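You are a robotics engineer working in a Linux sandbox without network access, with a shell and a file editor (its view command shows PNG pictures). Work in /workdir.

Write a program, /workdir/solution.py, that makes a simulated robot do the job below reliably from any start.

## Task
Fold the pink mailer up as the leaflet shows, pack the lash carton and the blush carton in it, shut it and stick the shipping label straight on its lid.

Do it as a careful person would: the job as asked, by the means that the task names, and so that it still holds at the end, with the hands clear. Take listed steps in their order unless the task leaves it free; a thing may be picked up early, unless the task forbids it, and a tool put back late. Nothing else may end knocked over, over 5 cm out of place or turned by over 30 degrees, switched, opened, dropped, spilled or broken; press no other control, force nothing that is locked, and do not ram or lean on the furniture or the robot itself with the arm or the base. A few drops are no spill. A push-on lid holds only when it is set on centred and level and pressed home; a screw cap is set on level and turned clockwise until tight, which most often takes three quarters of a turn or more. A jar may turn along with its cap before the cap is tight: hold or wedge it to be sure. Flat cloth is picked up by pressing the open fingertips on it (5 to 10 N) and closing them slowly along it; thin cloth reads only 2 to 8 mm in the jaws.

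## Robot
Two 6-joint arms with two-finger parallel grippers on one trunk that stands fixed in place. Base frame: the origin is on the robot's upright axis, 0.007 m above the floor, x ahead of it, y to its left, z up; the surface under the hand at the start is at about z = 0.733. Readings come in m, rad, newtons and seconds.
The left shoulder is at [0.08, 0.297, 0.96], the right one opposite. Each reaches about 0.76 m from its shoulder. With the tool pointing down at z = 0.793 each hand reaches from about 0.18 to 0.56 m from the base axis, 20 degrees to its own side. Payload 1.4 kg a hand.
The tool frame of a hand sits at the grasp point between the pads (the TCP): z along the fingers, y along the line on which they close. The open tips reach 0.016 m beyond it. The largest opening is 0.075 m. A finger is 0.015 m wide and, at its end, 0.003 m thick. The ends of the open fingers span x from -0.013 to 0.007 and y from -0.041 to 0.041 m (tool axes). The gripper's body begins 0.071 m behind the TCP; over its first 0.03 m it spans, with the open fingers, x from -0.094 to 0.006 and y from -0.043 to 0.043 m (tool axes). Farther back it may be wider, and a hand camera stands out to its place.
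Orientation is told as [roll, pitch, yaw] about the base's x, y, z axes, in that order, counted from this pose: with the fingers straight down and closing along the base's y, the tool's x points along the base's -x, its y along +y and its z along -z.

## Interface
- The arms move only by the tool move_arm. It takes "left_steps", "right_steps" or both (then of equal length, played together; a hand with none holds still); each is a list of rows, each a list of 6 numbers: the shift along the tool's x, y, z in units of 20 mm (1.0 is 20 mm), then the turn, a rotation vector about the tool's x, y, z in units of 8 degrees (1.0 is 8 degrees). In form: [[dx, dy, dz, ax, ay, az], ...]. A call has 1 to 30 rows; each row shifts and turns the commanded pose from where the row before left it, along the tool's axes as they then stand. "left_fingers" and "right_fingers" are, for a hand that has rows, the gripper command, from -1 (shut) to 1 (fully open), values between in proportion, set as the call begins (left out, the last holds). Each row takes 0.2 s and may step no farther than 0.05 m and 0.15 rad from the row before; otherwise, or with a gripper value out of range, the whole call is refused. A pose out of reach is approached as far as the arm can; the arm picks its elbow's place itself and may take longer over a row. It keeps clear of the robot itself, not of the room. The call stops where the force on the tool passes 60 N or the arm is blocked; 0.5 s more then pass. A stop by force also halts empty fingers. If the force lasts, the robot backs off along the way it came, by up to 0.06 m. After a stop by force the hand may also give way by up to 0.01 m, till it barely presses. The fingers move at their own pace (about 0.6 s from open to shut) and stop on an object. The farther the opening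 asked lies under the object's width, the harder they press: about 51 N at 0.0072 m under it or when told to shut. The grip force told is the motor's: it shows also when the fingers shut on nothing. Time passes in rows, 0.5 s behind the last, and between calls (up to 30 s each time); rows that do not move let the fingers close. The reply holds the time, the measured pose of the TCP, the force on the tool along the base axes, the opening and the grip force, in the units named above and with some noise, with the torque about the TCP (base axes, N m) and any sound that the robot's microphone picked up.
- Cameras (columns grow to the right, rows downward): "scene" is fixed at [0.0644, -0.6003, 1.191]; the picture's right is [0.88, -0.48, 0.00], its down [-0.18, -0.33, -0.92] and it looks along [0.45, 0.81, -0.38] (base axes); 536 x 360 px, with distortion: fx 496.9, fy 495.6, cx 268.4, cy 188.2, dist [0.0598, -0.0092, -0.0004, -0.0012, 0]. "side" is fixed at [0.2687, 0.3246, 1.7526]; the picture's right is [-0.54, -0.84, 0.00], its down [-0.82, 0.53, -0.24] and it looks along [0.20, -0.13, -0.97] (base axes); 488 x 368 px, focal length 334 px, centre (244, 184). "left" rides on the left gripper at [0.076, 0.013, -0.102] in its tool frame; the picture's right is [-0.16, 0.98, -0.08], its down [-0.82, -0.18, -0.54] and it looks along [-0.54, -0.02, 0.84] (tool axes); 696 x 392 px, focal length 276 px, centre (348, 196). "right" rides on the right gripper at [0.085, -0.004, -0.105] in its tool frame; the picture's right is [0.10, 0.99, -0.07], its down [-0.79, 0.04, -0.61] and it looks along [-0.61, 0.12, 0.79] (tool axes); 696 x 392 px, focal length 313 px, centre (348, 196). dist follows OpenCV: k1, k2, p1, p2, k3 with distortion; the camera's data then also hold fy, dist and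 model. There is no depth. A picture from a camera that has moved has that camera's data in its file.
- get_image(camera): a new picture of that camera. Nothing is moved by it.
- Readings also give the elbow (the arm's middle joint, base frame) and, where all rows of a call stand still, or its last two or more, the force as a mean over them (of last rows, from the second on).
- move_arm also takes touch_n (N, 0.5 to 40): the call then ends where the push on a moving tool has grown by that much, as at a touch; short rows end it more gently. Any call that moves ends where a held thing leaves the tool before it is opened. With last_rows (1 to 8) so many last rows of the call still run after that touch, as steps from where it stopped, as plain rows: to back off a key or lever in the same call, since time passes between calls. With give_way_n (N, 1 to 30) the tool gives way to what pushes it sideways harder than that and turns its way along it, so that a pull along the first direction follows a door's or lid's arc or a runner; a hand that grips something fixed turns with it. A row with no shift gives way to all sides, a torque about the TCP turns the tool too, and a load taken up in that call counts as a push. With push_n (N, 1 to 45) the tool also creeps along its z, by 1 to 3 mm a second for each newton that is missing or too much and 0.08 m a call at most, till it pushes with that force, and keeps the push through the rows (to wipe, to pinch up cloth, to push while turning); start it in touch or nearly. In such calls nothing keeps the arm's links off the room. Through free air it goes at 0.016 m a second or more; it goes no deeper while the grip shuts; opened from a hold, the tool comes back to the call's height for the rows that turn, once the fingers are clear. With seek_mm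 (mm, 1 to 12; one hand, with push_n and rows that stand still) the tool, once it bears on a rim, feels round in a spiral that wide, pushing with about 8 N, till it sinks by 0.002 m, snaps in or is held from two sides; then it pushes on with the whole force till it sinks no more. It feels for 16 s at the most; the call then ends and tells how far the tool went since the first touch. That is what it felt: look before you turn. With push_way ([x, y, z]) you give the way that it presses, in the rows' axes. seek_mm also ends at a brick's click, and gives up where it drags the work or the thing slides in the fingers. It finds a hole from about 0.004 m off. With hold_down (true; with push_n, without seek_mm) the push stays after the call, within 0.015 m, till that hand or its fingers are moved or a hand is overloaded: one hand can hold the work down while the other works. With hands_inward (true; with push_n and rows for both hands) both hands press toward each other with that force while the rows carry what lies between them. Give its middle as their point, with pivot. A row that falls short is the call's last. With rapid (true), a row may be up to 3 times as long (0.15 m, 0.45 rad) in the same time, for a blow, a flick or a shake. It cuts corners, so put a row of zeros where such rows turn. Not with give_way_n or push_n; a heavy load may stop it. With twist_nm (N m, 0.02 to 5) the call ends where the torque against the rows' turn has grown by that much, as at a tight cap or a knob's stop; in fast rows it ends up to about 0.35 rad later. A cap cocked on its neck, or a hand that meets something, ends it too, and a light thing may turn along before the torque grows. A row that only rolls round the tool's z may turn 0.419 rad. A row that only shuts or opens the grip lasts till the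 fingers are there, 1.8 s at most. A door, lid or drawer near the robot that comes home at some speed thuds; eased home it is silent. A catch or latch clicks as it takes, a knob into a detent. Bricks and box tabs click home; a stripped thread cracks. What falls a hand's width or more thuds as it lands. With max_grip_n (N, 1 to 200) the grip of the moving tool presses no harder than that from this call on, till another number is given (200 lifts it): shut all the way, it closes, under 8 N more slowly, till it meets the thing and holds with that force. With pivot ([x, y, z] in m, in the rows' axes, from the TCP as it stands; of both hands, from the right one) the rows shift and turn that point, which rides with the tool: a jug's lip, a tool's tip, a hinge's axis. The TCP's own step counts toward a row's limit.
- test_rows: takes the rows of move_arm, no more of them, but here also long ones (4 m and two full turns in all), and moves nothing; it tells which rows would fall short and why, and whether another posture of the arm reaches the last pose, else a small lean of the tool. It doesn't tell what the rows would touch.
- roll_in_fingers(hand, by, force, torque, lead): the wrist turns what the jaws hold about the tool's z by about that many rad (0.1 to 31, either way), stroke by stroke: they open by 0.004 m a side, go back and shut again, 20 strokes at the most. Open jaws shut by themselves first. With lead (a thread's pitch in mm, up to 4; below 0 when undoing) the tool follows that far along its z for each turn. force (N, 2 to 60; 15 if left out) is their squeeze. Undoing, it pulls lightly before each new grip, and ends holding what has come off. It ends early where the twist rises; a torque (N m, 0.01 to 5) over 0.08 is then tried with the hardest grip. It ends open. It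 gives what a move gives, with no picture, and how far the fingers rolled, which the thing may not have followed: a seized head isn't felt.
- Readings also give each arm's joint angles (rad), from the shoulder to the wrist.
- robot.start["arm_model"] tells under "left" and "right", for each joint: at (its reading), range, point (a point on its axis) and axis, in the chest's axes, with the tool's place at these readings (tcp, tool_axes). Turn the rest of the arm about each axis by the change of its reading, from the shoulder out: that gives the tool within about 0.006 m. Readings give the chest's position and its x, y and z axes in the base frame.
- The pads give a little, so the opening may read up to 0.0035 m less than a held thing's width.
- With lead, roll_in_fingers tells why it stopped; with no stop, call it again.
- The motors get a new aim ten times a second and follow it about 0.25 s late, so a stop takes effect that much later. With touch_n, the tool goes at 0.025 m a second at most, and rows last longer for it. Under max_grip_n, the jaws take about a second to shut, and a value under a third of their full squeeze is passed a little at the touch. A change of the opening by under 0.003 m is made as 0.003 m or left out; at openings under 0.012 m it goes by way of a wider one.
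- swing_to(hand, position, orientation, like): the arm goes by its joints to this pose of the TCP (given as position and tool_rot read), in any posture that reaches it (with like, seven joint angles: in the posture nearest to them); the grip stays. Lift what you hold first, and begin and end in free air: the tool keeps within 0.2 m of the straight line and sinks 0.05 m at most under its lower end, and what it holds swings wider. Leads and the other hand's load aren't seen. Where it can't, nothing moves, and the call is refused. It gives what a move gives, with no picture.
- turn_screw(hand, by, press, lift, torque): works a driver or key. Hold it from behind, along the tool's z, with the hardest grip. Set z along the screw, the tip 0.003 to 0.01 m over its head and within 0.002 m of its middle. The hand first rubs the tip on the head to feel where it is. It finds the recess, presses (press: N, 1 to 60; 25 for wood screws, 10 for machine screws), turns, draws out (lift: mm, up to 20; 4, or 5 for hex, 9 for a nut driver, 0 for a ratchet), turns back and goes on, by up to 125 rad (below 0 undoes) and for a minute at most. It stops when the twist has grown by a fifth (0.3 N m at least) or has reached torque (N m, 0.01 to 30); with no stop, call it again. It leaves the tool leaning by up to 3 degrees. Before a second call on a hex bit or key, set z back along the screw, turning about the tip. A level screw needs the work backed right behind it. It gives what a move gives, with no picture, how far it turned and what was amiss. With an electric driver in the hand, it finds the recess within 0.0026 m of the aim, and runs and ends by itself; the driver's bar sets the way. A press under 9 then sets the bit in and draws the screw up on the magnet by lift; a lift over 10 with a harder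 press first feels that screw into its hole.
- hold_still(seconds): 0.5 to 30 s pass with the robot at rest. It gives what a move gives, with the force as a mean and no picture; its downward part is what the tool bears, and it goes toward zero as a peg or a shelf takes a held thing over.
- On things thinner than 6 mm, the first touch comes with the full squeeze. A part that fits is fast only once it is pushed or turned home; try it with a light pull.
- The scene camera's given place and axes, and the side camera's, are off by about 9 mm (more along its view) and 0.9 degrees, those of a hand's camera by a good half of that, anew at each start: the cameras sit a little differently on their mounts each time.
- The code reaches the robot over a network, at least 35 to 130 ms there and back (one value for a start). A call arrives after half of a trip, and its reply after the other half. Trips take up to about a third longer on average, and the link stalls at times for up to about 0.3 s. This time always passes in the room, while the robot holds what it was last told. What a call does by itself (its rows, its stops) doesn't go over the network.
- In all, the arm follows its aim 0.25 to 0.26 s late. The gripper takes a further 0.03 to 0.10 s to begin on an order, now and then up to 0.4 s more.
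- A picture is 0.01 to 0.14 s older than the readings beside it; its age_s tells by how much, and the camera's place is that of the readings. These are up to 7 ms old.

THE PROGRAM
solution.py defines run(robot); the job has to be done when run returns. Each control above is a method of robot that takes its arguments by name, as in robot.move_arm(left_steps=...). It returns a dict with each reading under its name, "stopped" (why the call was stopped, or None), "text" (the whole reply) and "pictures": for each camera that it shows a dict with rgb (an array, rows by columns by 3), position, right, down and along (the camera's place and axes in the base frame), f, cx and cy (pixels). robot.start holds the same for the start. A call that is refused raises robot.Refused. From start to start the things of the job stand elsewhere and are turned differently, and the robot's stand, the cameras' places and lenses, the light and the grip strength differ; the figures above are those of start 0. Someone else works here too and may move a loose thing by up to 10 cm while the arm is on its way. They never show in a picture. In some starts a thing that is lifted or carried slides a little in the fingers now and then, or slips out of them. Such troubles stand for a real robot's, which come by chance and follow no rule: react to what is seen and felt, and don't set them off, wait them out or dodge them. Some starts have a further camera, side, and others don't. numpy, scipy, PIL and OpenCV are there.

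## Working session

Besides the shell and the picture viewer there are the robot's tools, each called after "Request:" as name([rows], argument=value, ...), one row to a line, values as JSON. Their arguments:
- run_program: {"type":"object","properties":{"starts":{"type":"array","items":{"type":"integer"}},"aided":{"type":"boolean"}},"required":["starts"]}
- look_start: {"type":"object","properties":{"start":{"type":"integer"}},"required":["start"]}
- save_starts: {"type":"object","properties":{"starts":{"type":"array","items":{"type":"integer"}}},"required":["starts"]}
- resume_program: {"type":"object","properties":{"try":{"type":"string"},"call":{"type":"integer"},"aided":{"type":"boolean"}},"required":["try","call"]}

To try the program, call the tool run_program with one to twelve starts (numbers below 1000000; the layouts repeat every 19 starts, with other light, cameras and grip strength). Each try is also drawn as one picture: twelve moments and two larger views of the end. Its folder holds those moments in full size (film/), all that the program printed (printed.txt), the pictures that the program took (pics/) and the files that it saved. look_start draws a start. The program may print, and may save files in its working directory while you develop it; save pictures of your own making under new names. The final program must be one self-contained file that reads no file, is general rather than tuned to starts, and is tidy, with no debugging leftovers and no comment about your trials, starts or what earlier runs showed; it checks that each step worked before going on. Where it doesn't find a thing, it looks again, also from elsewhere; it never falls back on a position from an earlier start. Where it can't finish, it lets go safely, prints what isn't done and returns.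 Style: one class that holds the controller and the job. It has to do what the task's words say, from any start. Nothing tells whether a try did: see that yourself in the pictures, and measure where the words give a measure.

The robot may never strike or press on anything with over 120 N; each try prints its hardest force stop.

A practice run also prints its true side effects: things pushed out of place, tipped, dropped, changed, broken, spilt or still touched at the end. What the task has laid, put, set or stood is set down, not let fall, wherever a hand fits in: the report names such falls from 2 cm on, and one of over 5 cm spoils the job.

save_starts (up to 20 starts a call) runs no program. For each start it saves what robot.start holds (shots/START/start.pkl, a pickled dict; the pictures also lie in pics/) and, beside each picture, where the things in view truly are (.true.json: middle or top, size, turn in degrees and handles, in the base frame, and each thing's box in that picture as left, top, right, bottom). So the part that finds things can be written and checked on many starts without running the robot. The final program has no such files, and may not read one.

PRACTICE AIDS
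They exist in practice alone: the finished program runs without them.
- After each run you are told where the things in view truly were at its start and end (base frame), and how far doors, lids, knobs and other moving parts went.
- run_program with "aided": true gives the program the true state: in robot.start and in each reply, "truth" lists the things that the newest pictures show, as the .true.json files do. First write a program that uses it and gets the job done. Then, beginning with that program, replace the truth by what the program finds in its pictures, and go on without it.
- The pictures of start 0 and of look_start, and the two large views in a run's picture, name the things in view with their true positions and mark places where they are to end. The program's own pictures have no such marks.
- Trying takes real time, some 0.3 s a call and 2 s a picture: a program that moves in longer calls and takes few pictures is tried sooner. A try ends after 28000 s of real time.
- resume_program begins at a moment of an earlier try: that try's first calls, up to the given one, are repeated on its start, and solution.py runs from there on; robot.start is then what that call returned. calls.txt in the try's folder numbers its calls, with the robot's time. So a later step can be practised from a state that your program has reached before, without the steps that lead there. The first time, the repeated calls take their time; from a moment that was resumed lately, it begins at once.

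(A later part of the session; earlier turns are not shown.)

```bash
cd /workdir && ./m.sh tuck n=9 nokeep=1 2>&1 | grep "bend (114, 4" | grep -oE "(llw|rlw)=[0-9]+"; grep -n "crease\|wing" rep.py | cut -c1-220 | head -20; cat dev/devlib.py | cut -c1-200 | head -70
```

```text
llw=94
rlw=96
48:def colour(n): return (200,130,90) if n.startswith('L.') else (90,170,110) if n.startswith('R.') else (120,120,120) if 'feeder' in n else (40,140,250) if 'carton' in n else (120,200,250) if 'ear' in n or 'wing' in n e
53:    def __init__(s,n=9,mu=.9,muf=.5,jf=1.2,mut=.32,muc=.45,crease=.65,seed=0,err=0.,x=None,y=None,yaw=None,**k):
64:            head=f'<body name="{name}" pos="{v((h-origin)/1e3)}"><joint name="{name}" axis="{way[1]} {-way[0]} 0" range="-0.9 {k.get('tl',118)*D if name=='tuck' else 2.95 if 'wing' in name else 2.65 if name in ('front
86:        s.My=crease*np.array([{'front':190,'back':190,'lid':174,'tuck':170,'ear':58,'outer':114,'top':107,'inner':107,'wing':80}[k.split()[-1]] for k in s.names])*.00172
FAILS=5

# ======================= development only =======================
import pickle, time, os, sys, traceback
np.set_printoptions(precision=1,suppress=True,linewidth=220)
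_f=None; _p=print
def dprint(*a,**k):
    global _f
    if not os.path.basename(os.getcwd())[:3].isdigit(): return _p(*a,**k)
    if _f is None: _f=open('out.txt','w')
    _p(*a,**k,file=_f,flush=True)
class Rec:
    def __init__(s,robot):
        s.rep=None; s.opt={}; s.r=robot; s.start=robot.start; s.Refused=robot.Refused; s.log=[('start',{},robot.start,None)]; s.job=None; s.n=0; s.T={}; s.upd(robot.start)
    def upd(s,r):
        s.fresh={t['name']:t for t in r.get('truth') or []}; s.T.update(s.fresh)
    def __getattr__(s,name):
        def f(**k):
            r=getattr(s.r,name)(**k); s.n+=1; s.upd(r); q=dict(r); q['n']=s.n
            if q.get('pictures') and not s.rep: q['pictures']={c:{**p,'rgb':cv2.imencode('.png',p['rgb'])[1]} for c,p in q['pictures'].items()}
            s.log.append((name,k,q,pickle.dumps({a:getattr(s.job,a,None) for a in('aim','goal','box','angles','trim','load','held','rolled','cartons','label','way_back','adrift')}) if s.job else None)
            e=[l for l in r['text'].split('\n') if l and not l.startswith(('left_','right_','chest','time','taken','stops so')) and 'joints allow' not in l]
            if e and name!='test_rows': dprint('   !',s.n,r.get('time'),e)
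            return r
        return f
    def save(s): pickle.dump(s.log,open('log.pkl','wb'))
TRUE_NAME={k:'pink mailer '+{'front':'front wall','back':'back wall','tuck':'tuck flap'}.get(k,k).replace('outer','outer wall').replace('inner','inner wall').replace('top','wall top').replace('wing','
def true_angles(T): return {k:T[n]['now'] for k,n in TRUE_NAME.items() if n in T}
BENT={}
def bent(j,h,g):
    a=np.linalg.norm(to_rotvec(g[:3,:3]))/DEG
    if a>2: BENT[h[0]]=max(BENT.get(h[0],0),round(a))
def snap(j,*a,**k):
    if j.robot.rep: j.robot.rep.snap(*a,**k)
def short(n): return ''.join(w[0] for w in n.split()[2:])
def true_box(T):
    m=T['pink mailer']; y=m['yaw']*DEG
    for n in('outer wall',):
        a,b=T.get('pink mailer right '+n),T.get('pink mailer left '+n)
        if a and b and 'pivot' in a: d=np.array(a['pivot'])-b['pivot']; y=np.arctan2(d[1],d[0])
    return level_pose(*(np.array(m['centre'])*1e3-[0,0,1.35]),y)
def status(j,tag='',*hands):
    R=j.robot; s=f'[{R.n} {j.reading["time"]}] {tag}'
    for h in hands: s+=f' {h[0]}{(j.box[:3,:3].T@(j.tip(h)-j.goal[h][0])[:3,3]).round()+0} F{(j.box[:3,:3].T@j.force(h)).round()} w{j.opening(h):.1f}'
    if 'pink mailer' in R.fresh and j.box is not None:
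        d=invert(j.box)@getattr(j,'gauge',BASE)@true_box(R.fresh); s+=f' box{d[:3,3].round()} {yaw_of(d)/DEG:.0f}'+(f' tilt{R.fresh["pink mailer"]["tilt"]}' if R.fresh["pink mailer"]["tilt"] else '')
    s+=' '+' '.join(f"{short(n)}={t['now']:.0f}" for n,t in sorted(R.fresh.items()) if 'now' in t and abs(t['now'])>2.5)
    if BENT: s+=f' BENT{BENT}'; BENT.clear()
    if R.rep: s+=' | '+' '.join(f'{k}:{f:.0f}'.replace(' ','_') for k,f in R.rep.touch.items() if f>.3); R.rep.touch={}
    dprint(s.replace('.  ',' ').replace('. ',' ').replace('.]',']').replace('  ',' '))
def keep(j,tag):
    d={k:v for k,v in j.__dict__.items() if k not in('robot',)}; d['reading']={k:v for k,v in d['reading'].items() if k!='pictures'}
    if j.robot.rep: return j.robot.opt.get('nokeep') or pickle.dump((j.robot.rep.state(),d),open(f'/workdir/st/{tag}.pkl','wb'))
    pickle.dump((j.robot.n,tag,d),open(f'state_{j.robot.n}_{tag}.pkl','wb')); dprint('== state',j.robot.n,tag)
def make_job(robot):
    """fresh job, or the kept state that matches a resumed moment"""
    import glob
    R=Rec(robot)
    if robot.start.get('time',1)==0: j=MailerJob(R); R.job=j; return j,None
    st=robot.start; late=st['text'].startswith('taken')
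    if late: st=robot.hold_still(seconds=.5)
    for f in sorted(glob.glob('/workdir/runs/*/state_*.pkl'),reverse=True):
        n,tag,d=pickle.load(open(f,'rb')); r=d['reading']
        if f.split('/')[-2].split('_')[1]==os.getcwd().split('_')[-1] and abs(r['time']-st['time'])<.25+3*late and all(np.abs(np.array(r[k])-st[k]).max()<.003 for k in('left_position','right_position'
            j=MailerJob.__new__(MailerJob); j.__dict__.update(d); upgrade(j); j.robot=R; j.reading=st; R.job=j; R.n=n; dprint('resumed',f); return j,tag
    raise Exception('no state '+str({k:v for k,v in st.items() if k in ('time','left_position','right_position')}))
def rpy(r,p,y): return Rotation.from_euler('xyz',[r,p,y],degrees=True).as_matrix()@DOWN
def run(robot):
    j,tag=make_job(robot)
    try: experiment(j,tag)
```

```bash
cd /workdir && sed -i "s/k.get('tl',118)/k.get('tl',152)/" rep.py && for c in .65 .5; do ./m.sh tuck n=9 nokeep=1 crease=$c 2>&1 | ./z.sh | grep -E "bend|hooked|above|in[abc] |out|off r"; done; sed -n 86,90p rep.py | cut -c1-400
```

```text
9 bend (78, -6, 2.2) l[2 -4 2] r[0 1 -1] box[0 1 0] 0 l=44 tf=76 | R.tip>back:1 L.fing>tuck:3 R.fing>back:0
10 bend (114, 4, 5) l[2 16 4] r[0 -1 -1] box[-1 -1 0] -1 l=36 tf=126 | R.tip>back:4 R.fing>back:1 L.fing>tuck:6
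11 bend (114, 18, 4.5) l[2 23 14] r[-1 -3 -1] box[-1 -3 0] -1 l=43 tf=128 | R.tip>back:2 L.fing>tuck:4 L.fin>tuck:3
12 hooked l[1 1 2] r[0 -1 -2] box[-1 0 0] -1 l=46 tf=105 | R.tip>back:1 L.fing>tuck:3 L.fin>tuck:2 L.pad>front:0
14 above l[1 2 2] r[0 0 -1] box[-1 1 0] -1 l=46 tf=104 | L.pad>front:1 L.fin>tuck:1
16 ina l[3 2 2] r[1 -1 -5] box[1 1 0] -2 l=76 tf=114 | L.pad>front:5 L.fin>tuck:5 R.pad>lid:6 R.pad>tuck:3 L.fing>tuck:5 R.tip>lid:6 L.tip>tuck:2
17 out l[0 1 -3] r[5 -10 -13] box[0 -7 0] -4 l=85 tf=94 | L.pad>front:5 R.tip>lid:7 L.tip>tuck:6 L.fin>tuck:2 R.pad>tuck:3
22 off r[0 0 -1] box[0 -7 0] -4 l=92 tf=87 | R.tip>lid:13
9 bend (78, -6, 2.2) l[2 0 2] r[0 0 -1] box[0 1 0] 0 l=43 tf=80 | R.fin>right_outer:0 R.tip>back:1 R.fing>back:0 L.fing>tuck:2
10 bend (114, 4, 5) l[2 16 4] r[0 -2 -1] box[-1 -2 0] -1 l=36 tf=128 | R.tip>back:2 R.fing>back:1 L.fing>tuck:7 L.fin>tuck:2
11 bend (114, 18, 4.5) l[1 27 15] r[-1 -6 -1] box[-3 -6 0] -2 l=38 tf=132 | R.tip>back:2 L.fing>tuck:2 L.fin>tuck:3
12 hooked l[1 1 1] r[-1 -2 -2] box[-2 -2 0] -2 l=41 tf=102 | R.tip>back:1 L.fin>tuck:2 L.pad>front:1
14 above l[1 2 1] r[0 0 -1] box[-1 0 0] -3 l=41 tf=101 | L.pad>front:1 R.tip>back:2 L.fin>tuck:1 R.tip>lid:1
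16 ina l[2 2 1] r[0 -1 -4] box[0 0 0] -4 l=75 tf=115 | L.pad>front:3 L.fin>tuck:3 R.pad>lid:5 R.pad>tuck:4 L.fing>tuck:3 R.tip>lid:8 L.tip>tuck:3
17 out l[0 1 -3] r[5 -8 -13] box[3 -7 0] -2 l=84 tf=95 | L.pad>front:3 R.tip>lid:8 L.tip>tuck:3 R.pad>tuck:3
22 off r[0 0 -1] box[4 -9 0] -3 l=92 tf=87 | R.tip>lid:14
        s.My=crease*np.array([{'front':190,'back':190,'lid':174,'tuck':170,'ear':58,'outer':114,'top':107,'inner':107,'wing':80}[k.split()[-1]] for k in s.names])*.00172
        s.aim={h:S.pose((300,200*sg,z*1e3+200),S.DOWN) for h,sg in S.SIDE.items()}; s.grip={h:75. for h in S.SIDE}; s.cmd={}
        s.qa={h:m.joint(h+'0').qposadr[0] for h in S.SIDE}; s.touch={}; s.film=[]
        for i,h in enumerate(S.SIDE):
            s.cmd[h]=S.arm_joints(h,s.aim[h])[0]; d.qpos[s.qa[h]:][:8]=d.ctrl[8*i:8*i+8]=np.r_[s.cmd[h],.0375,.0375]
```

```bash
cd /workdir && cat > /tmp/p.py <<'EOF'
from ed import sub
sub('f_lid','''        def bend(*steps):
            paths = {"left": [], "right": []}
            for lid, tuck, pitch, force in steps:
                edge = carry(self.panel("tuck", lid=lid, tuck=tuck), (0, 286, 0))
                push = force * unit([0, 56.5, 57] - edge)
                paths["left"].append(horn(edge[1] - 5.5, edge[2] - O('eo',18), pitch, push))
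                paths["right"].append(behind(push=0.9 * push[1]))
            self.move(speed=60, **paths); status(self, f"bend {steps[-1][1:]}", "left", "right"); snap(self, "L", 1.5)
''','''        def bend(lid, tuck, pitch, force):
            edge = carry(self.panel("tuck", lid=lid, tuck=tuck), (0, 286, 0))
            push = force * unit([0, 56.5, 57] - edge)
            self.move(speed=60, left=[horn(edge[1] - 5.5, edge[2] - O('eo',18), pitch, push)], right=[behind(push=0.9 * push[1])]); status(self, f"bend {tuck} {force:.1f}", "left", "right"); snap(self, "L", 1.5)
            return edge[1] - 5.5 - self.place_of("left")[1]
''')
sub('f_lid','''        bend((lid, tuck, -8, 0), (lid, tuck + 12, -8, 1.2), (lid / 2 + 21, 78, -6, 2.2))
        bend((41, 92, -3, 3), (40, 104, 0, 3.8), (41, 114, 2, 5), (43, 114, 4, 5))
        bend((50, 114, 10, 5), (58, 114, 18, 4.5))
''','''        force = 0
        for *step, more in ((lid, tuck + 12, -8, 1.2), (lid / 2 + 21, 78, -6, 0.8), (41, 98, -2, 0.5), (43, O('tk',112), 4, 0.3), (50, O('tk',112), 10, 0), (58, O('tk',112), 18, 0)):
            force = np.clip(force + more + O('gain',0.08) * bend(*step, force + more), 0, 4.5)
''')
sub('f_lid','right=[fork(72, 0, press)]); status(self, "out"','right=[fork(72, 0, O("op",5))]); status(self, "out"')
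EOF
python3 /tmp/p.py; for c in .4 .5 .7; do ./m.sh tuck n=9 nokeep=1 crease=$c muf=.7 2>&1 | ./z.sh | grep -E "bend|hooked|above|in[abc] |out|off r" | cut -d'|' -f1; done
```

```text
9 bend 55.403930993033065 1.2 l[1 0 1] r[0 0 -1] l=44 tf=60 
10 bend 78 4.4 l[2 18 4] r[0 -2 -1] box[0 -2 0] 0 l=32 tf=98 
11 bend 98 5.0 l[2 20 6] r[-1 -5 -1] box[-1 -5 1] 0 tilt1 l=27 tf=115 
12 bend 112 4.8 l[1 23 6] r[-1 -6 -1] box[-2 -6 1] -1 tilt1 l=29 tf=131 
13 bend 112 4.5 l[0 27 8] r[-2 -7 -1] box[-2 -7 0] -1 l=35 tf=135 
14 bend 112 4.5 l[0 28 15] r[-2 -8 -1] box[-3 -8 0] -1 l=40 tf=134 
15 hooked l[1 0 1] r[-1 -2 -3] box[-2 -2 0] -1 l=51 tf=109 
17 above l[1 1 1] r[0 0 -1] box[-1 -2 0] -1 l=51 tf=108 
19 ina l[2 0 0] r[2 1 -4] box[0 -2 0] -2 l=76 tf=113 
20 out l[0 1 -3] r[2 -4 -7] box[-1 -7 0] -1 l=80 tf=98 
25 off r[0 0 -1] box[3 -11 0] -2 l=92 tf=87 
9 bend 56.985674608956586 1.2 l[1 -2 1] r[0 0 -1] l=44 tf=60 
10 bend 78 4.5 l[2 15 3] r[0 0 -1] l=33 tf=94 
11 bend 98 5.0 l[2 21 5] r[-1 -3 -1] box[-1 -3 1] 0 tilt1 l=27 tf=115 
12 bend 112 4.8 l[1 19 4] r[-1 -4 -1] box[-1 -3 0] -1 l=31 tf=127 
13 bend 112 4.5 l[0 24 6] r[-1 -5 -1] box[-2 -5 0] -1 l=36 tf=132 
14 bend 112 4.5 l[1 27 15] r[-1 -6 -1] box[-2 -5 0] -1 l=40 tf=132 
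15 hooked l[1 1 1] r[-1 -2 -2] box[-1 -2 0] -1 l=52 tf=109 
17 above l[1 1 1] r[0 0 -1] box[-1 -1 0] -1 l=51 tf=108 
19 ina l[2 1 0] r[2 1 -3] box[0 -1 0] -1 l=75 tf=114 
20 out l[0 1 -3] r[1 -5 -7] box[-1 -7 0] -1 l=80 tf=98 
25 off r[0 0 -1] box[3 -10 0] -1 l=92 tf=87 
9 bend 59.21601292378579 1.2 l[1 -5 1] r[0 1 -1] box[0 1 0] 0 l=44 tf=57 
10 bend 78 4.8 l[1 11 3] r[0 1 -1] box[0 1 0] 0 l=34 tf=89 
11 bend 98 5.0 l[1 14 4] r[0 0 -1] box[0 1 0] 0 l=31 tf=108 
12 bend 112 4.8 l[1 16 4] r[0 0 -1] box[-1 0 0] -1 l=32 tf=121 
13 bend 112 4.5 l[1 21 6] r[0 -1 -1] box[-1 -1 0] -1 l=38 tf=125 
14 bend 112 4.5 l[2 25 15] r[-1 -2 -1] box[-1 -2 0] -1 l=41 tf=126 
15 hooked l[2 1 2] r[-1 -1 -1] l=52 tf=108 
17 above l[2 3 2] r[0 0 -1] box[0 1 0] 0 l=52 tf=107 
19 ina l[2 2 2] r[0 4 -1] box[0 1 0] 0 l=73 tf=113 
20 out l[0 1 -2] r[1 -7 -6] box[-2 -7 0] -2 l=80 tf=98 
25 off r[0 0 -1] box[2 -9 0] -2 l=92 tf=87 
```

```bash
cd /workdir && python3 - <<'EOF'
from ed import sub
sub('f_lid','return edge[1] - 5.5 - self.place_of("left")[1]','return -self.lag("left") @ self.box[:3, 1]')
EOF
for c in .4 .7; do ./m.sh tuck n=9 nokeep=1 crease=$c muf=.7 2>&1 | ./z.sh | grep -E "bend|hooked|above|in[abc] |out|off r" | cut -d'|' -f1; done; sed -i 's/"crease=1.4" "crease=1.4 muf=.9 mut=.7" "crease=1.2 muf=.9"/"crease=1" "crease=1 muf=.9 mut=.7" "crease=.35 muf=.9"/' s.sh; sed -i 's/crease=.65,seed/crease=.65,seed/' rep.py; sed -i "s/'tuck':170,'ear'/'tuck':135,'ear'/; s/'lid':174,'tuck'/'lid':140,'tuck'/" rep.py;  ./s.sh
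```

```text
9 bend 55.403930993033065 1.2 l[1 0 1] r[0 0 -1] l=44 tf=60 
10 bend 78 2.0 l[1 2 2] r[0 0 -1] l=40 tf=83 
11 bend 98 2.4 l[1 4 2] r[0 0 -1] l=35 tf=102 
12 bend 112 2.4 l[1 6 2] r[0 0 -1] l=37 tf=115 
13 bend 112 1.9 l[1 6 0] r[-1 0 -1] box[-1 0 0] 0 l=45 tf=115 
14 bend 112 1.4 l[1 6 4] r[-1 0 -1] box[-1 0 0] 0 l=51 tf=112 
15 hooked l[2 2 3] r[0 0 -1] l=54 tf=109 
17 above l[2 3 2] r[0 0 -1] box[0 1 0] 0 l=54 tf=109 
19 ina l[3 2 2] r[3 1 -5] box[2 1 0] -1 l=77 tf=113 
20 out l[0 1 -3] r[5 -9 -13] box[1 -6 0] -3 l=85 tf=94 
25 off r[0 0 -1] box[2 -8 0] -4 l=92 tf=87 
9 bend 59.21601292378579 1.2 l[1 -5 1] r[0 1 -1] box[0 1 0] 0 l=44 tf=57 
10 bend 78 2.4 l[1 -3 2] r[0 1 -1] box[0 1 0] 0 l=41 tf=76 
11 bend 98 3.1 l[1 -1 2] r[0 1 -1] box[0 1 0] 0 l=38 tf=96 
12 bend 112 3.5 l[1 7 2] r[0 1 -1] box[-1 1 0] -1 l=37 tf=115 
13 bend 112 3.0 l[1 9 2] r[0 1 -1] box[-1 1 0] -1 l=44 tf=115 
14 bend 112 2.3 l[1 9 7] r[0 1 -1] box[-1 1 0] -1 l=49 tf=113 
15 hooked l[2 3 4] r[0 1 -1] box[0 2 0] 0 l=53 tf=107 
17 above l[3 4 4] r[0 0 -1] box[1 3 0] -1 l=52 tf=106 
19 ina l[2 3 3] r[-1 12 13] box[0 3 0] -1 l=62 tf=110 
20 out l[0 1 -3] r[-4 -1 2] box[-6 -7 0] 0 l=72 tf=102 
25 off r[0 0 -1] box[-2 -6 0] 1 l=92 tf=87 
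muf=.9 mut=.9: hooked 54,109 |ina 72,113 |out 82,96 |OK |
muf=.35: hooked 49,106 |ina 80,112 |out 84,95 |OK |
mut=.2: hooked 51,107 |ina 79,113 |out 84,95 |OK |
crease=1: hooked 49,105 |ina 67,112 |out 77,99 |OK |
crease=1 muf=.9 mut=.7: hooked 53,108 |inb 63,110 |out 76,100 |OK |
crease=.35 muf=.9: hooked 55,110 |ina 77,113 |out 87,92 |OK |
s=1: hooked 56,108 |ina 76,112 |out 84,95 |OK |
s=2: hooked 58,108 |ina 76,110 |out 83,96 |OK |
s=3: hooked 52,106 |ina 63,110 |out 74,101 |OK |
s=4: hooked 54,112 |ina 72,116 |out 80,98 GHOST:3 R.pad>tu|OK |
s=5: hooked 52,109 |ina 76,114 |out 84,95 |OK |
s=6: hooked 51,103 |ina 78,107 |out 88,92 |OK |
```

```bash
cd /workdir && awk -v a=505 -v b=640 '/^\[/{n=substr($1,2)+0} n>=a&&n<=b' runs/119_start308/out.txt | grep -v "stops so far" | ./z.sh | cut -c1-130 | head -34
```

```text
505 seen 5% box[2 -1 0] 0 l=50 tf=72
TROUBLE shut:1932 the lid is not home
518 seen 4% lw+12 rw+25 box[3 0 0] 0 l=50 tf=72
521 behind l[1 1 0] r[-1 0 0] box[3 0 0] 0 l=50 tf=72
522 bend (78, -6, 2.2) l[0 8 -3] r[-2 -2 0] box[2 -1 0] 0 l=42 tf=92
523 bend (114, 4, 5) l[-3 29 8] r[-3 -6 0] box[0 -9 4] -2 tilt3 l=31 tf=138
524 bend (114, 18, 4.5) l[-1 31 14] r[-2 -9 -2] box[0 -10 0] -2 l=39 tf=142
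525 hooked l[-1 0 0] r[-3 -1 -2] box[1 -2 0] -2 l=49 tf=108
527 above l[-1 0 1] r[0 0 -2] box[3 0 0] -4 l=48 tf=106
529 ina l[-2 0 0] r[-5 2 8] box[2 -1 0] -2 l=70 tf=114
530 out l[-2 0 -3] r[1 -3 -4] box[2 -4 0] -1 l=81 tf=97
532 shut l[0 -2 -3] r[1 1 -3] box[-4 2 0] -2 l=63 tf=104
534 held r[-9 6 27] box[-42 35 0] 2 l=81 tf=98
535 off r[2 0 -1] box[-42 35 0] 2 l=50 tf=79
TROUBLE press_lid:1627 <shut:1929 the lid did not go down
548 seen 5% lw-4 rw+6 box[2 -1 0] 0 l=50 tf=79
552 behind l[0 -1 -1] r[2 -2 -8] box[2 -1 0] 0 l=50 tf=79
553 bend (78, -6, 2.2) l[1 9 -2] r[4 -2 -9] box[2 -2 0] 0 l=41 tf=94
554 bend (114, 4, 5) l[-1 28 7] r[4 -3 -9] box[0 -6 3] -2 tilt2 l=32 tf=137
555 bend (114, 18, 4.5) l[-2 28 14] r[4 -5 -8] box[-1 -5 0] -3 l=43 tf=138
556 hooked l[0 -2 0] r[2 -3 -6] box[-1 -4 0] -3 l=50 tf=109
560 above l[0 0 1] r[0 -1 -2] box[6 0 0] -9 l=49 tf=104
562 ina l[-1 -2 0] r[-4 0 11] box[6 -2 0] -5 l=69 tf=113
563 out l[1 -3 -4] r[2 -3 -3] box[5 -4 0] -2 l=81 tf=97
565 shut l[3 -3 -4] r[1 1 1] box[2 -2 0] -2 l=60 tf=104
567 held r[-8 7 29] box[-33 35 0] 3 l=80 tf=77 BENT{'r': 8}
568 off r[0 0 2] box[-27 26 0] 2 l=50 tf=77 BENT{'r': 9}
TROUBLE press_lid:1627 <shut:1929 the lid did not go down
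581 seen 5% box[2 -1 0] 0 l=51 tf=77 BENT{'r': 5}
585 behind l[0 0 1] r[14 6 -6] box[-16 -11 0] -1 l=50 tf=77 BENT{'r': 16}
586 bend (78, -6, 2.2) l[-2 11 -3] r[17 6 -9] box[-16 -4 0] -2 l=40 tf=98 BENT{'r': 16}
587 bend (114, 4, 5) l[-3 28 3] r[18 4 -8] box[-18 0 1] -7 l=31 tf=138 BENT{'r': 16}
588 bend (114, 18, 4.5) l[-3 32 14] r[17 5 -4] box[-18 -1 0] -7 l=44 tf=139 BENT{'r': 16}
589 hooked l[-1 2 0] r[14 5 -6] box[-17 3 0] -8 l=47 tf=106 BENT{'r': 16}
```

```bash
cd /workdir && cat src/c_track.py; cat t74.py; python3 - <<'EOF'
import glob,pickle
for f in sorted(glob.glob('runs/11[0-9]_*/state_*_shut.pkl')):
    n,t,d=pickle.load(open(f,'rb')); print(f.split('/')[1], round(d['angles']['lid'],1),end='; ')
EOF
```

```text
    # ---------------------------------------------------------------- following the mailer as it is folded

    def evidence(self, view):
        """Adds to a view where it shows pink card (1) or clearly none (-1), and its edges as doubled directions."""
        red, blue, light = self.hues(view)
        (table, card), arms = self.colours[view["name"]], np.zeros(view["rgb"].shape[:2], np.uint8)
        usual = (card - table) @ [2, -2.5, 0.5]
        pink = np.minimum(4 * (2 * red + 0.5 * blue) / usual - 2.4, view["rgb"][..., 0] / 12 - 3.5).clip(-1, 1)
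        for hand in set(SIDE) - {view["name"]}:
            balls = arm_balls(arm_frames(hand, self.read_joints(hand)))
            for pixel, depth, radius in zip(*project(view, balls[:, :3]), balls[:, 3]):
                if depth > 60:
                    cv2.circle(arms, np.int32(pixel).tolist(), int(view["f"] * radius / depth), 1, -1)
        dark = cv2.morphologyEx(np.uint8((light < -0.7) & (pink < 0)), cv2.MORPH_OPEN, np.ones((7, 7), np.uint8))
        other = (arms | dark).astype(bool) & (pink < 0)
        for name in CARTONS:
            other |= self.carton_pixels(view, name)[0]
        pixel = np.linalg.norm((view["eye"] - self.box)[:3, 3]) / view["f"]
        colour = log_colour(view["rgb"])
        slope = cv2.Sobel(colour, -1, 1, 0) + 1j * cv2.Sobel(colour, -1, 0, 1)
        edges = (slope**2).sum(2) / ((np.abs(slope)**2).sum(2) + 0.1) * (1 - cv2.dilate(dark, np.ones((7, 7), np.uint8)))
        edges = cv2.GaussianBlur(np.float32(np.dstack([edges.real, edges.imag])), (0, 0), 2 / pixel)
        return dict(view, pink=cv2.resize(np.float32(pink * ~other), None, fx=0.5, fy=0.5, interpolation=cv2.INTER_AREA),
                    edges=edges, pixel=min(pixel, 1.3))

    def agreement(self, views, box, angles):
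        """The pink area and the other area that the mailer would cover in the views, and the length of its edges seen."""
        frames = box @ np.array(list(folded(angles).values()))
        corners, points, ahead = (np.einsum("nij,nj->ni", frames[index, :3], places) for index, places in MODEL)
        sums = np.zeros(3)
        for view in views:
            cover = np.zeros_like(view["pink"])
            for polygon in np.int32(8 * project(view, corners)[0].clip(-9e3, 9e3) - 4).reshape(-1, 8, 2):
                cv2.fillConvexPoly(cover, polygon, 1, shift=4)
            covered = view["pink"][cover > 0] * (2 * view["pixel"])**2
            sums[:2] += covered.clip(0).sum(), -covered.clip(None, 0).sum()
            pixels, depth = project(view, points)
            shown = in_view(view, pixels, depth)
            eye = np.einsum("pji,pj->pi", frames[:, :3, :3], view["eye"][:3, 3] - frames[:, :3, 3])[:, None]
            rays = (points[shown] - view["eye"][:3, 3]) @ frames[:, :3, :3]
            share = (CARD / 2 - eye[..., 2]) / (rays[..., 2] + 1e-9)
            x, y = (np.abs(eye[..., i] + share * rays[..., i] - EXTENTS[:, i, None]) < EXTENTS[:, i + 2, None] for i in (0, 1))
            shown[shown] = ~(x & y & (share > 0) & (share < 0.99)).any(0)
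            if shown.any():
                steps = (project(view, ahead[shown])[0] - pixels[shown]) @ [1, 1j]
                found = sample(view["edges"], pixels[shown][None])[0] @ [1, -1j]
                sums[2] -= (found * steps**2 / (np.abs(steps) + 1e-6)).real.sum() * view["pixel"]
        return sums

    def fit_mailer(self, views, names, widely=False):
        """Fits the mailer's pose and the named creases to the views; gives the share of it that they contradict."""
        start = self.box
        guess = np.r_[0, 0, 0, [self.angles[name] for name in names]]
        ranges = [range(-120, 121, 30)] * 2 + [range(-180, 181, 30)] + [
            range(*SWING.get(name.split()[-1], (0, 101)), 4) for name in names]

        def unpack(x):
            angles = {**self.angles, **dict(zip(names, x[3:]))}
            angles.update({side + " top": angles[side + " inner"] for side in SIDE})
            return start @ level_pose(x[0], x[1], 0, x[2] / 120), angles

        def cost(x):
            pink, other, length = self.agreement(views, *unpack(x))
            return (other - pink) / 16 - length + 0.5 * np.abs(x - guess)[3:].clip(0, 30).sum()

        def scan(x, indices, stride=1):
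            grid = list(product(*(ranges[index][::stride] for index in indices)))
            trials = np.tile(x, (len(grid) + 1, 1))
            trials[1:, indices] = grid
            return min(trials, key=cost)

        def polish(x, count, step):
            simplex = x[:count] + step * np.r_[np.zeros((1, count)), np.eye(count)]
            fit = minimize(lambda part: cost(np.r_[part, x[count:]]), x[:count], method="Nelder-Mead",
                           options=dict(initial_simplex=simplex, xatol=0.7, fatol=3, maxfev=30 * count))
            return np.r_[fit.x, x[count:]]

        x = polish(polish(scan(guess, [0, 1, 2]) if widely else guess, 3, 25), 3, -6)
        for pair in (("left outer", "left inner"), ("right outer", "right inner"), ("back", "lid"), ("lid", "tuck")):
            if set(pair) <= set(names):
                x = scan(x, [3 + names.index(name) for name in pair], 3)
        for step in (4, -4, 2):
            for index in range(3, len(x)):
                x = scan(x, [index])
            x = polish(x, len(x), step)
        self.box, angles = unpack(x)
        self.angles.update(angles)
        pink, other, _ = self.agreement(views, self.box, angles)
        return (other + 500) / (pink + other + 1)

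    def stand_by(self, hand):
        """A path point beside the mailer from which the hand's camera sees all of it."""
        side = SIDE[hand]
        place = np.clip(self.box[0, 3] - 10, 380, 440), np.clip(self.box[1, 3], -100, 200) + 200 * side, self.table + 150
        return spot(BASE, place, aimed(slant(20, -65 * side), slant(90, 150 * side)))

    def locate(self, hands, expected=()):
        """Lets hands stand by and measures the mailer's pose and some creases, given with their expected angles.

        Where that doesn't explain the pictures, it searches widely and for all creases.
        """
        self.travel(0, {hand: self.stand_by(hand) for hand in hands})
        self.angles.update(expected)
        loose = self.loose_creases()
        names = [name for name in loose if name in expected or (name in ("back", "lid") and self.angles["back"] > 50)]
        views = [self.evidence(self.look(camera)) for camera in self.colours]
        doubt = self.fit_mailer(views, names); seen(self, doubt, names)
        if doubt > 0.08:
            doubt = self.fit_mailer(views, loose, widely=True); seen(self, doubt, loose)
        require(doubt < 0.15, "the mailer was lost from sight")

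    def loose_creases(self):
        """The creases that the rolled sides don't hold."""
        return [name for name in list(PANELS)[1:] if "top" not in name and ("wing" in name or name.split()[0] not in self.rolled)
                and not (self.rolled and name in ("front", "back"))]
from lib import *
import sys,glob
def job(run,n):
    L=pickle.load(open(f'runs/{run}/log.pkl','rb'))
    j=MailerJob.__new__(MailerJob); j.__dict__.update(pickle.load(open(glob.glob(f'runs/{run}/state_*_cal.pkl')[0],'rb'))[2]); upgrade(j)
    for name,k,r,st in L:
        if r.get('n',0)<=n and st:
            j.__dict__.update(pickle.loads(st))
            if 'left_position' in r: j.reading=r
    return j
if __name__=='__main__':
  self=job(sys.argv[1],int(sys.argv[2])); target=self.places['flat']
  swing, start, end = wrap(yaw_of(target) - yaw_of(self.box)), carry(self.box, HUB), carry(target, HUB)
  print(start,end,swing/DEG,self.label[:3,3],self.corner[:2,3],yaw_of(self.corner)/DEG)
  for part in sorted({np.clip(swing, -limit * DEG, limit * DEG) for limit in (0, 25, 40)}):
    poses = []
    for share in np.linspace(0, 1, 7):
        nearer = 35 * share * min(1, abs(swing - share * part) / 0.4)
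        hub = start + min(1, 1.5 * share) * (end - start) - [nearer, 0, 0]
        poses.append(level_pose(*hub, yaw_of(self.box) + share * part) @ pose(-HUB))
    for pair in NOOKS:
        left, right = sorted(pair, key=lambda nook: -poses[3][1, :2] @ nook[:2])
        paths = {"left": self.in_nook("left", left, right, poses), "right": self.in_nook("right", right, left, poses)}
        abreast = min(frame[1, :2] @ unit(np.subtract(left[:2], right[:2])) for frame in poses)
        if abreast>.3: print(round(part/DEG),left[:2],right[:2],f'ab{abreast:.2f}',*[f'{h[0]} e{self.ease(h,*p[::3]):.0f} t{self.table_margin([t[:3,3] for t,_ in p[2:-3]]):.0f} {p[3][0][:2,3].astype(int)}{p[-4][0][:2,3].astype(int)}' for h,p in paths.items()])
110_start305 90.9; 110_start307 93.3; 110_start314 90.5; 110_start316 90.9; 110_start317 91.4; 110_start319 89.8; 118_start320 84.6; 119_start304 91.3; 119_start306 89.8; 119_start309 89.9; 119_start310 90.7; 119_start312 90.7; 119_start313 89.5; 119_start315 90.2; 119_start318 89.7; 119_start321 86.2; 
```

```bash
cd /workdir && python3 - <<'EOF'
from ed import sub
sub('h_job','''            self.tuck_in()
        self.press_lid()
        self.angles["tuck"] = 90
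        self.locate(SIDE, {"lid": 90})
        require(self.angles["lid"] > 84, "the lid is not home")''','''            self.tuck_in()
            self.locate(SIDE, {"lid": 88, "tuck": 90})
            require(self.angles["lid"] >= 66, "the tuck flap did not stay in")
        self.press_lid()
        self.angles["tuck"] = 90
        self.locate(SIDE, {"lid": 90})
        require(self.angles["lid"] > 87.5, "the lid is not home")''')
EOF
awk -v a=525 -v b=560 '/^\[/{n=substr($1,2)+0} n>=a&&n<=b' runs/119_start310/out.txt | ./z.sh | cut -c1-330 | head -14
```

```text
525 seen 5% box[2 -1 0] -1 l=91 tf=88
== state 525 shut
 lash [31. 3. 10.] -179 0 blush [-47. 3. 11.] -179 0 shipping [485. -127. 74.] -15 0
on lid False
 ! 531 801.1 ["right hand out of reach, approached as far as the arm can: row 17 (row 17: the arm would meet the robot's body; short by 0.018 m and 0.035 rad)"]
TROUBLE check_call:569 <take_label:1796 <stick_label:1936 a place was out of reach
546 seen 5% lw-5 rw-22 box[1 0 0] -1 l=91 tf=88 BENT{'r': 5}
 lash [31. 3. 10.] -179 0 blush [-47. 3. 11.] -179 0 shipping [485. -127. 74.] -15 0
on lid False
 ! 552 829.5 ["right hand out of reach, approached as far as the arm can: row 17 (row 17: the arm would meet the robot's body; short by 0.011 m and 0.017 rad)"]
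TROUBLE check_call:569 <take_label:1796 <stick_label:1936 a place was out of reach
```

```bash
cd /workdir && grep -n "^def \|^[A-Z_]* =" src/a_head.py | cut -c1-90 | tr '\n' ';' | cut -c1-2600; echo; sed -n '/^def body_gap/,/^def /p;/^def on_the_way/,/^def /p;/^def within_reach/,/^def /p;/^def arm_balls/,/^def /p' src/a_head.py; grep -h "hand out of reach" runs/1[01]*/out.txt | sed -E 's/.*"(left|right) hand.*\(row [0-9]+: ([^;]*);.*/\1 \2/' | sort | uniq -c; grep -n "hand out of reach" -B1 runs/119_start3{04,12}/out.txt | ./z.sh | cut -c1-260
```

```text
18:DEG = np.pi / 180;19:SIDE = {"left": 1, "right": -1};20:OTHER = {"left": "right", "right": "left"};24:AXES = (2, 1, 1, 1, 0, 2);25:LINKS = np.array([[20, 0, 0], [0, 0, 264], [245, 0, 60], [0, 0, -74], [0, 0, 0], [-44, ;26:LOW = np.array([-2.58, -1.536, -1.536, -3.107, -1.536, -2.059]);27:HIGH = np.array([2.58, 2.059, 1.483, -0.035, 1.536, 2.059]);28:STIFFNESS = np.array([80, 80, 80, 10, 10, 10]) * 1e3;29:GIVE = np.array([0.24, 0.11, 0.04, 0.12, 0.08, 0.1]);30:DOWN = np.diag([-1.0, 1.0, -1.0]);31:TIP = np.array([0.0, 0.0, 16.0]);32:BASE = np.eye(4);33:SLACK = np.zeros((2, 3));34:HOLD = 12.5;35:MOST_LEAD = 162;38:SHAPE = [(frame, np.linspace(first, last, count)) for frame, first, last, count in (;47:SURVEY = ((280, 170, 200, 0, 6, -20), (330, 200, 130, -30, 0, -10), (400, 230, 140, 0, ;52:ROUNDS = ((400, 380, 200, 0, -25, 0), (270, 400, 195, 0, 8, 20), (420, 200, 200, 0, -30;56:LABEL = np.array([(30, -42.5, 0), (30, 42.5, 0), (-30, 42.5, 0), (-30, -42.5, 0)]);57:FEEDER_HEIGHT = 75;58:FEEDER_TOP = ((-35, 5), (35, 5), (35, 65), (-35, 65));59:CARTONS = {"lash": np.array([96, 45]), "blush": np.array([52, 52])};60:CARTON_HEIGHT = 17.5;63:CARD = 2.7;64:LID_TOP = 64.2;65:HALF_OUTLINE = np.array([;72:OUTLINE = np.r_[HALF_OUTLINE,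 HALF_OUTLINE[::-1] * [-1, 1], [(-9, -113), (-4, -109), (4;73:OUTLINE = np.c_[OUTLINE, np.full(len(OUTLINE), CARD)];74:HUB = np.array([0, 45, 0]);75:FREE_DEPTH = 460;78:RIGHT_SWEEP = ((300, -125, 0), (335, -34, 0), (320, 56, 0), (275, 175, 0));81:NOOKS = [((-114, 124, 166), (114, 124, 14))];86:PANELS = {;104:SWING = {"ear": (-56, 101), "lid": (-52, 93), "wing": (-12, 113), "tuck": (-12, 113)};107:def require(condition, trouble):;112:def turn(axis, angle):;121:def from_rotvec(vec):;125:def to_rotvec(rot):;129:def pose(place=(0, 0, 0), rot=None):;137:def nudge(six):;142:def level_pose(x, y, z, yaw):;146:def yaw_of(frame):;150:def invert(frame):;154:def carry(frame, points):;158:def between(a, b, share):;163:def unit(vec):;168:def wrap(angle, period=2 * np.pi):;172:def hand_rot(roll, pitch, yaw):;177:def slant(lean, heading):;182:def aimed(along, camera):;189:def spot(frame, place, rot, push=(0, 0, 0), at=None):;195:def folded(angles):;206:def arm_frames(hand, joints):;216:def arm_joints(hand, tool):;232:def on_the_way(hand, a, b, share):;241:def within_reach(hand, tip, joints):;255:def arm_balls(frames):;260:def ball_gap(some, others):;264:def block_gap(balls, frame, half):;270:def body_gap(frames):;277:def joint_torques(frames, point, force, torque=None):;284:def true_tool(hand, joints, errors):;293:def camera_pose(picture):;298:def proj

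def on_the_way(hand, a, b, share):
    """A pose between two fingertip poses; a wide turn goes round the way that the arm's joints can."""
    if np.linalg.norm(to_rotvec(a[:3, :3].T @ b[:3, :3])) < 2:
        return between(a, b, share)
    joints = np.mean([arm_joints(hand, tip @ pose(-TIP))[0] for tip in (a, b)], 0)
    middle = pose((a + b)[:3, 3] / 2, arm_frames(hand, joints)[6][:3, :3])
    return between(a, middle, 2 * share) if share < 0.5 else between(middle, b, 2 * share - 1)


def within_reach(hand, tip, joints):
def within_reach(hand, tip, joints):
    """The fingertip pose nearest to tip that the arm can take from these joint angles; it gives up orientation first."""
    if arm_joints(hand, tip @ pose(-TIP))[1] >= 0.07:
        return tip

    def misfit(x):
        gap = invert(tip) @ arm_frames(hand, x)[6] @ pose(TIP)
        return np.r_[gap[:3, 3], 30 * to_rotvec(gap[:3, :3])]

    low, high = np.r_[LOW[:2] + 0.07, -1.0, LOW[3:] + 0.07], HIGH - 0.07
    fit = least_squares(misfit, np.clip(joints, low + 0.01, high - 0.01), bounds=(low, high), max_nfev=20, ftol=1e-3)
    return arm_frames(hand, fit.x)[6] @ pose(TIP)


def arm_balls(frames):
def arm_balls(frames):
    """Balls (x, y, z, radius) that fill the hand and the forearm."""
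    return np.concatenate([np.c_[carry(frames[index], row[:, :3]), row[:, 3]] for index, row in SHAPE])


def ball_gap(some, others):
def body_gap(frames):
    """How far the hand is from where the robot's own guard stops it in front of the shoulders."""
    guard = np.c_[carry(frames[6], [(-32, 0, -67), (82, 0, -120), (-44, 0, -185)]), [93, 45, 45]]
    upper_arm = np.c_[np.linspace(frames[0][:3, 3] - [0, 0, 60], frames[2][:3, 3], 8), np.full(8, 30)]
    return min(block_gap(guard, pose((0, 0, 829)), (138, 440, 21)), ball_gap(guard[:2], upper_arm))


def joint_torques(frames, point, force, torque=None):
      1    ! 151 187.7 ['right hand out of reach, approached as far as the arm can: row 5 (row 5: joint 4 at its end (1 is at the shoulder); short by 0.01 m and 0.0 rad)']
      1    ! 154 241.1 ['left hand out of reach, approached as far as the arm can: row 6 (row 6: joint 6 at its end (1 is at the shoulder); short by 0.013 m and 0.052 rad)']
      2 left the arm can't take that pose from this posture
      8 left the arm would meet the robot's body
      4 right the arm would meet the robot's body
runs/119_start304/out.txt-177-[462 646.5] 170 l[-13 1 1] box[0 2 1] -1
runs/119_start304/out.txt:178: ! 463 648.6 ["left hand out of reach, approached as far as the arm can: row 1 (row 1: the arm can't take that pose from this posture; short by 0.0 m and 0.052 rad)"]
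--
runs/119_start312/out.txt-183-[493 696.2] 170 l[-14 4 3] box[5 1 0] -2
runs/119_start312/out.txt:184: ! 494 698.8 ["left hand out of reach, approached as far as the arm can: row 1 (row 1: the arm can't take that pose from this posture; short by 0.0 m and 0.07 rad)"]
```

```bash
cd /workdir && cat > t93.py <<'EOF'
from t74 import *
def rows(run,n,hand):
    L=pickle.load(open(f'runs/{run}/log.pkl','rb'))
    e=[x for x in L if x[2].get('n')==n][0]; p=[x for x in L if x[2].get('n',0)<n and x[3]][-1]
    a=pickle.loads(p[3])['aim'][hand]; out=[a]
    for r in e[1][hand+'_steps']:
        a=a@pose(np.array(r[:3])*20,from_rotvec(np.array(r[3:])*8*DEG)); out.append(a)
    return out
if __name__=='__main__':
    run,n,hand=sys.argv[1],int(sys.argv[2]),sys.argv[3]
    for i,a in list(enumerate(rows(run,n,hand)))[eval('slice('+sys.argv[4]+')')]:
        q,room=arm_joints(hand,a); print(i,a[:3,3].round(),a[:3,2].round(1),(q/DEG).round(),round(room,2),round(body_gap(arm_frames(hand,q))))
EOF
python3 t93.py 119_start310 531 right 10,22; python3 t93.py 119_start304 462 left 3,9;  python3 t93.py 119_start304 463 left 0,3; python3 t93.py 119_start312 494 left 0,3; sed -n '/^def arm_joints/,/^def /p' src/a_head.py
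```

```text
10 [ 238. -439.  904.] [ 0.2 -0.4 -0.9] [-15. -19.  53. -51. -20.  52.] 0.56 68
11 [ 237. -440.  902.] [ 0.2 -0.4 -0.9] [-14. -22.  57. -54. -20.  59.] 0.49 61
12 [ 235. -440.  901.] [ 0.3 -0.4 -0.9] [-13. -26.  60. -56. -20.  66.] 0.43 53
13 [ 233. -440.  900.] [ 0.3 -0.4 -0.9] [-13. -30.  64. -58. -20.  73.] 0.36 45
14 [ 231. -440.  898.] [ 0.3 -0.4 -0.8] [-14. -35.  68. -60. -19.  81.] 0.3 37
15 [ 230. -440.  896.] [ 0.4 -0.4 -0.8] [-15. -40.  71. -61. -18.  89.] 0.24 29
16 [ 222. -438.  861.] [ 0.4 -0.4 -0.8] [-14. -37.  79. -72. -18.  89.] 0.11 -1
17 [ 231. -438.  842.] [ 0.3 -0.4 -0.8] [-14. -25.  79. -81. -18.  87.] 0.11 -1
18 [ 235. -438.  823.] [ 0.3 -0.4 -0.9] [-13. -15.  78. -87. -19.  85.] 0.12 0
3 [488. 154. 872.] [ 0.1 -0.7 -0.7] [ -0.  41.   2. -47. -42.  94.] 0.42 225
4 [488. 154. 872.] [ 0.1 -0.7 -0.7] [ -0.  41.   2. -47. -42.  94.] 0.42 225
5 [488. 154. 872.] [ 0.1 -0.7 -0.7] [ -0.  41.   2. -47. -42.  94.] 0.42 225
0 [488. 154. 872.] [ 0.1 -0.7 -0.7] [ -0.  41.   2. -47. -42.  94.] 0.42 225
1 [488. 154. 872.] [ 0.1 -0.7 -0.7] [ -0.  41.   2. -47. -42.  94.] 0.42 225
2 [491. 164. 871.] [ 0.1 -0.7 -0.7] [  1.  41.   0. -45. -42.  92.] 0.45 222
0 [485.  88. 881.] [ 0.  -0.7 -0.7] [ -9.  38.   4. -55. -41. 107.] 0.2 241
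1 [485.  88. 881.] [ 0.  -0.7 -0.7] [ -9.  38.   4. -55. -41. 107.] 0.2 241
2 [488.  97. 880.] [ 0.  -0.7 -0.7] [ -8.  39.   3. -53. -42. 105.] 0.23 239
def arm_joints(hand, tool):
    """The joint angles for a tool pose, and how far they are from their limits (below 0: out of reach)."""
    rot = tool[:3, :3] @ DOWN
    wrist = tool[:3, 3] - rot @ LINKS[5] - [60, 300 * SIDE[hand], 960]
    yaw = np.arctan2(wrist[1], wrist[0])
    rest = turn(2, -yaw) @ rot
    pitch = np.arctan2(rest[0, 2], rest[2, 2])
    out, up = np.hypot(wrist[0], wrist[1]) - 20 + 74 * np.sin(pitch), wrist[2] + 74 * np.cos(pitch)
    span, upper, fore = np.hypot(out, up), 264, np.hypot(245, 60)
    shoulder = np.arctan2(out, up) - np.arccos(np.clip((upper**2 + span**2 - fore**2) / (2 * upper * span), -1, 1))
    elbow = np.arccos(np.clip((span**2 - upper**2 - fore**2) / (2 * upper * fore), -1, 1)) - np.arctan2(245, 60)
    joints = np.array([yaw, shoulder, elbow, pitch - shoulder - elbow,
                       -np.arcsin(np.clip(rest[1, 2], -1, 1)), np.arctan2(rest[1, 0], rest[1, 1])])
    return joints, min((joints - LOW).min(), (HIGH - joints).min(), (upper + fore - span) / 100)


def on_the_way(hand, a, b, share):
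```

```bash
cd /workdir && python3 - <<'EOF'
from t93 import *
for run,ns in (('119_start304',(461,462,463,464)),('119_start312',(492,493,494))):
    L=pickle.load(open(f'runs/{run}/log.pkl','rb'))
    for name,k,r,st in L:
        if r.get('n') in ns:
            T=pose(1000*np.array(r['left_position']),Rotation.from_euler('xyz',r['left_tool_rot']).as_matrix()@DOWN); a=pickle.loads(st)['aim']['left']
            print(r['n'],r['time'],len(k['left_steps']),{x:y for x,y in k.items() if 'steps' not in x},(arm_joints('left',T)[0]/DEG).round(),(arm_joints('left',a)[0]/DEG).round(),(T-a)[:3,3].round(),r['left_gripper_width'],np.round(k['left_steps'][0],3).tolist())
EOF
```

```text
461 644.9 2 {} [  2.  43.  -4. -44. -42.  91.] [  1.  44.  -5. -45. -43.  92.] [-3.  6. -1.] 0.0657 [0.608, -0.595, 0.27, 0.212, -0.038, 0.12]
462 646.5 5 {'left_fingers': -1.0, 'max_grip_n': 200} [  2.  40.   3. -47. -42.  91.] [ -0.  41.   2. -47. -42.  94.] [ 0. 14.  1.] 0.0052 [-0.424, 1.212, 0.105, -0.262, -0.161, -0.256]
463 648.6 28 {'left_fingers': 0.76} [  2.  40.   2. -47. -42.  89.] [ 10.  22.  18. -36. -40. -71.] [ 106. -108.    8.] 0.0662 [0.0, 0.0, 0.0, 0.0, 0.0, 0.0]
464 650.0 3 {'left_fingers': 1.0} [  2.  40.   2. -47. -42.  89.] [  2.  40.   2. -47. -42.  89.] [ 0. -0.  0.] 0.0751 [-0.0, 0.0, 0.0, -0.0, -0.0, -0.0]
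492 694.5 2 {} [ -7.  41.  -1. -53. -42. 104.] [ -7.  41.  -2. -53. -43. 104.] [-1.  6.  0.] 0.0663 [0.637, -0.585, 0.268, 0.218, -0.029, 0.113]
493 696.2 5 {'left_fingers': -1.0, 'max_grip_n': 200} [ -7.  38.   4. -54. -42. 104.] [ -9.  38.   4. -55. -41. 107.] [ 3. 14.  2.] 0.0046 [-0.499, 1.225, 0.131, -0.28, -0.17, -0.292]
494 698.8 28 {'left_fingers': 0.76} [ -7.  38.   4. -54. -42. 101.] [ -1.  18.  23. -45. -40. -56.] [ 108. -108.   12.] 0.0664 [0.0, 0.0, 0.0, 0.0, 0.0, 0.0]
```

```bash
cd /workdir && cat lay.py | head -20; grep -h "meet the robot" runs/1[01]*/out.txt -l | tr '\n' ' '
```

```text
from t74 import *
import rep
def layouts():
    self=job('102_start308',534)
    for n in range(19):
        T=rep.layout(n); B=true_box(T); t=T['shipping label']; self.box=B; self.table=B[2,3]; self.label=level_pose(*np.array(t['centre'])*1e3,t['yaw']*DEG)
        if self.label[0,1]<-.3 or (self.label[1,1]>.7): print('flip?',n,self.label[:2,1])
        self.middle=np.clip(B[1,3],-100,100); self.plan_places(); yield n,self
runs/100_start309/out.txt runs/103_start308/out.txt runs/119_start310/out.txt 
```

```bash
cd /workdir && cat > t94.py <<'EOF'
from lay import *
for n,self in layouts():
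    self.box=self.places['lid']@pose((0,-20,0))
    def parts(o):
        lid,dip,rake=o
        return (self.ease("right", self.on_label(self.label, dip, rake, 28)), self.ease('right',*[self.on_label(self.label,dip,rake,*a) for a in ((20,75),(30,40),(10,70))]), self.ease('right',self.on_label(lid, 18, rake, 22, 4)))
    opts=[(self.box @ level_pose(0, 0, LID_TOP, yaw), dip, rake) for yaw in (0, np.pi) for dip in (25, 35, 45, 55) for rake in range(-60, 61, 15)]
    P=[parts(o) for o in opts]
    a=max(range(len(opts)),key=lambda i:min(P[i][0],P[i][2],12)-(opts[i][1]+abs(opts[i][2]))/6)
    b=max(range(len(opts)),key=lambda i:min(*P[i],12)-(opts[i][1]+abs(opts[i][2]))/6)
    print(n,self.label[:2,3].round(),round(yaw_of(self.label)/DEG),opts[a][1:],np.round(P[a]),*( ['->',opts[b][1:],np.round(P[b])] if a!=b else []))
EOF
./b.sh 99 >/dev/null; python3 t94.py; grep -h "before [0-9]" runs/11[09]*/out.txt | ./z.sh | cut -d' ' -f2-5 | tr '\n' ';'
```

```text
0 [ 472. -224.] -63 (35, -15) [11. 11. 14.]
1 [ 455. -429.] -96 (35, -15) [12. 14. 18.]
2 [ 435. -270.] -135 (25, -15) [14. 25. 14.]
3 [ 482. -341.] -98 (25, -15) [14. 22. 14.]
4 [ 520. -219.] -123 (25, -15) [14. 25. 16.]
5 [ 467. -303.] -67 (45, -15) [13. 17. 14.]
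6 [ 279. -461.] -108 (55, -30) [-15.  -0.   3.]
7 [ 464. -270.] -65 (45, -15) [13. 19. 16.]
8 [ 562. -421.] -58 (25, -30) [5. 5. 4.]
9 [ 562. -211.] -124 (25, -15) [14. 25. 15.]
10 [ 512. -244.] -78 (25, -15) [14. 25. 18.]
11 [ 499. -273.] -63 (35, -15) [13. 19. 17.]
12 [ 515. -459.] -136 (25, -15) [14. 25. 15.]
13 [ 560. -177.] -73 (25, -15) [14. 25. 14.]
14 [ 524. -240.] -49 (25, -15) [10. 10. 15.]
15 [ 498. -210.] -74 (25, -15) [14. 22. 16.]
16 [ 575. -238.] -74 (25, -15) [14. 25. 17.]
17 [ 576. -304.] -112 (25, -15) [14. 25. 16.]
18 [ 446. -536.] -91 (35, -15) [ 7.  7. 14.]
before 45 0 4;before 25 -45 -28;before 25 -45 -19;before 35 0 6;before 25 0 8;before 25 0 8;before 35 0 6;before 45 0 4;before 25 0 8;before 45 -15 2;before 25 -30 -14;before 25 0 8;before 25 0 7;before 25 -15 1;before 25 0 8;
```

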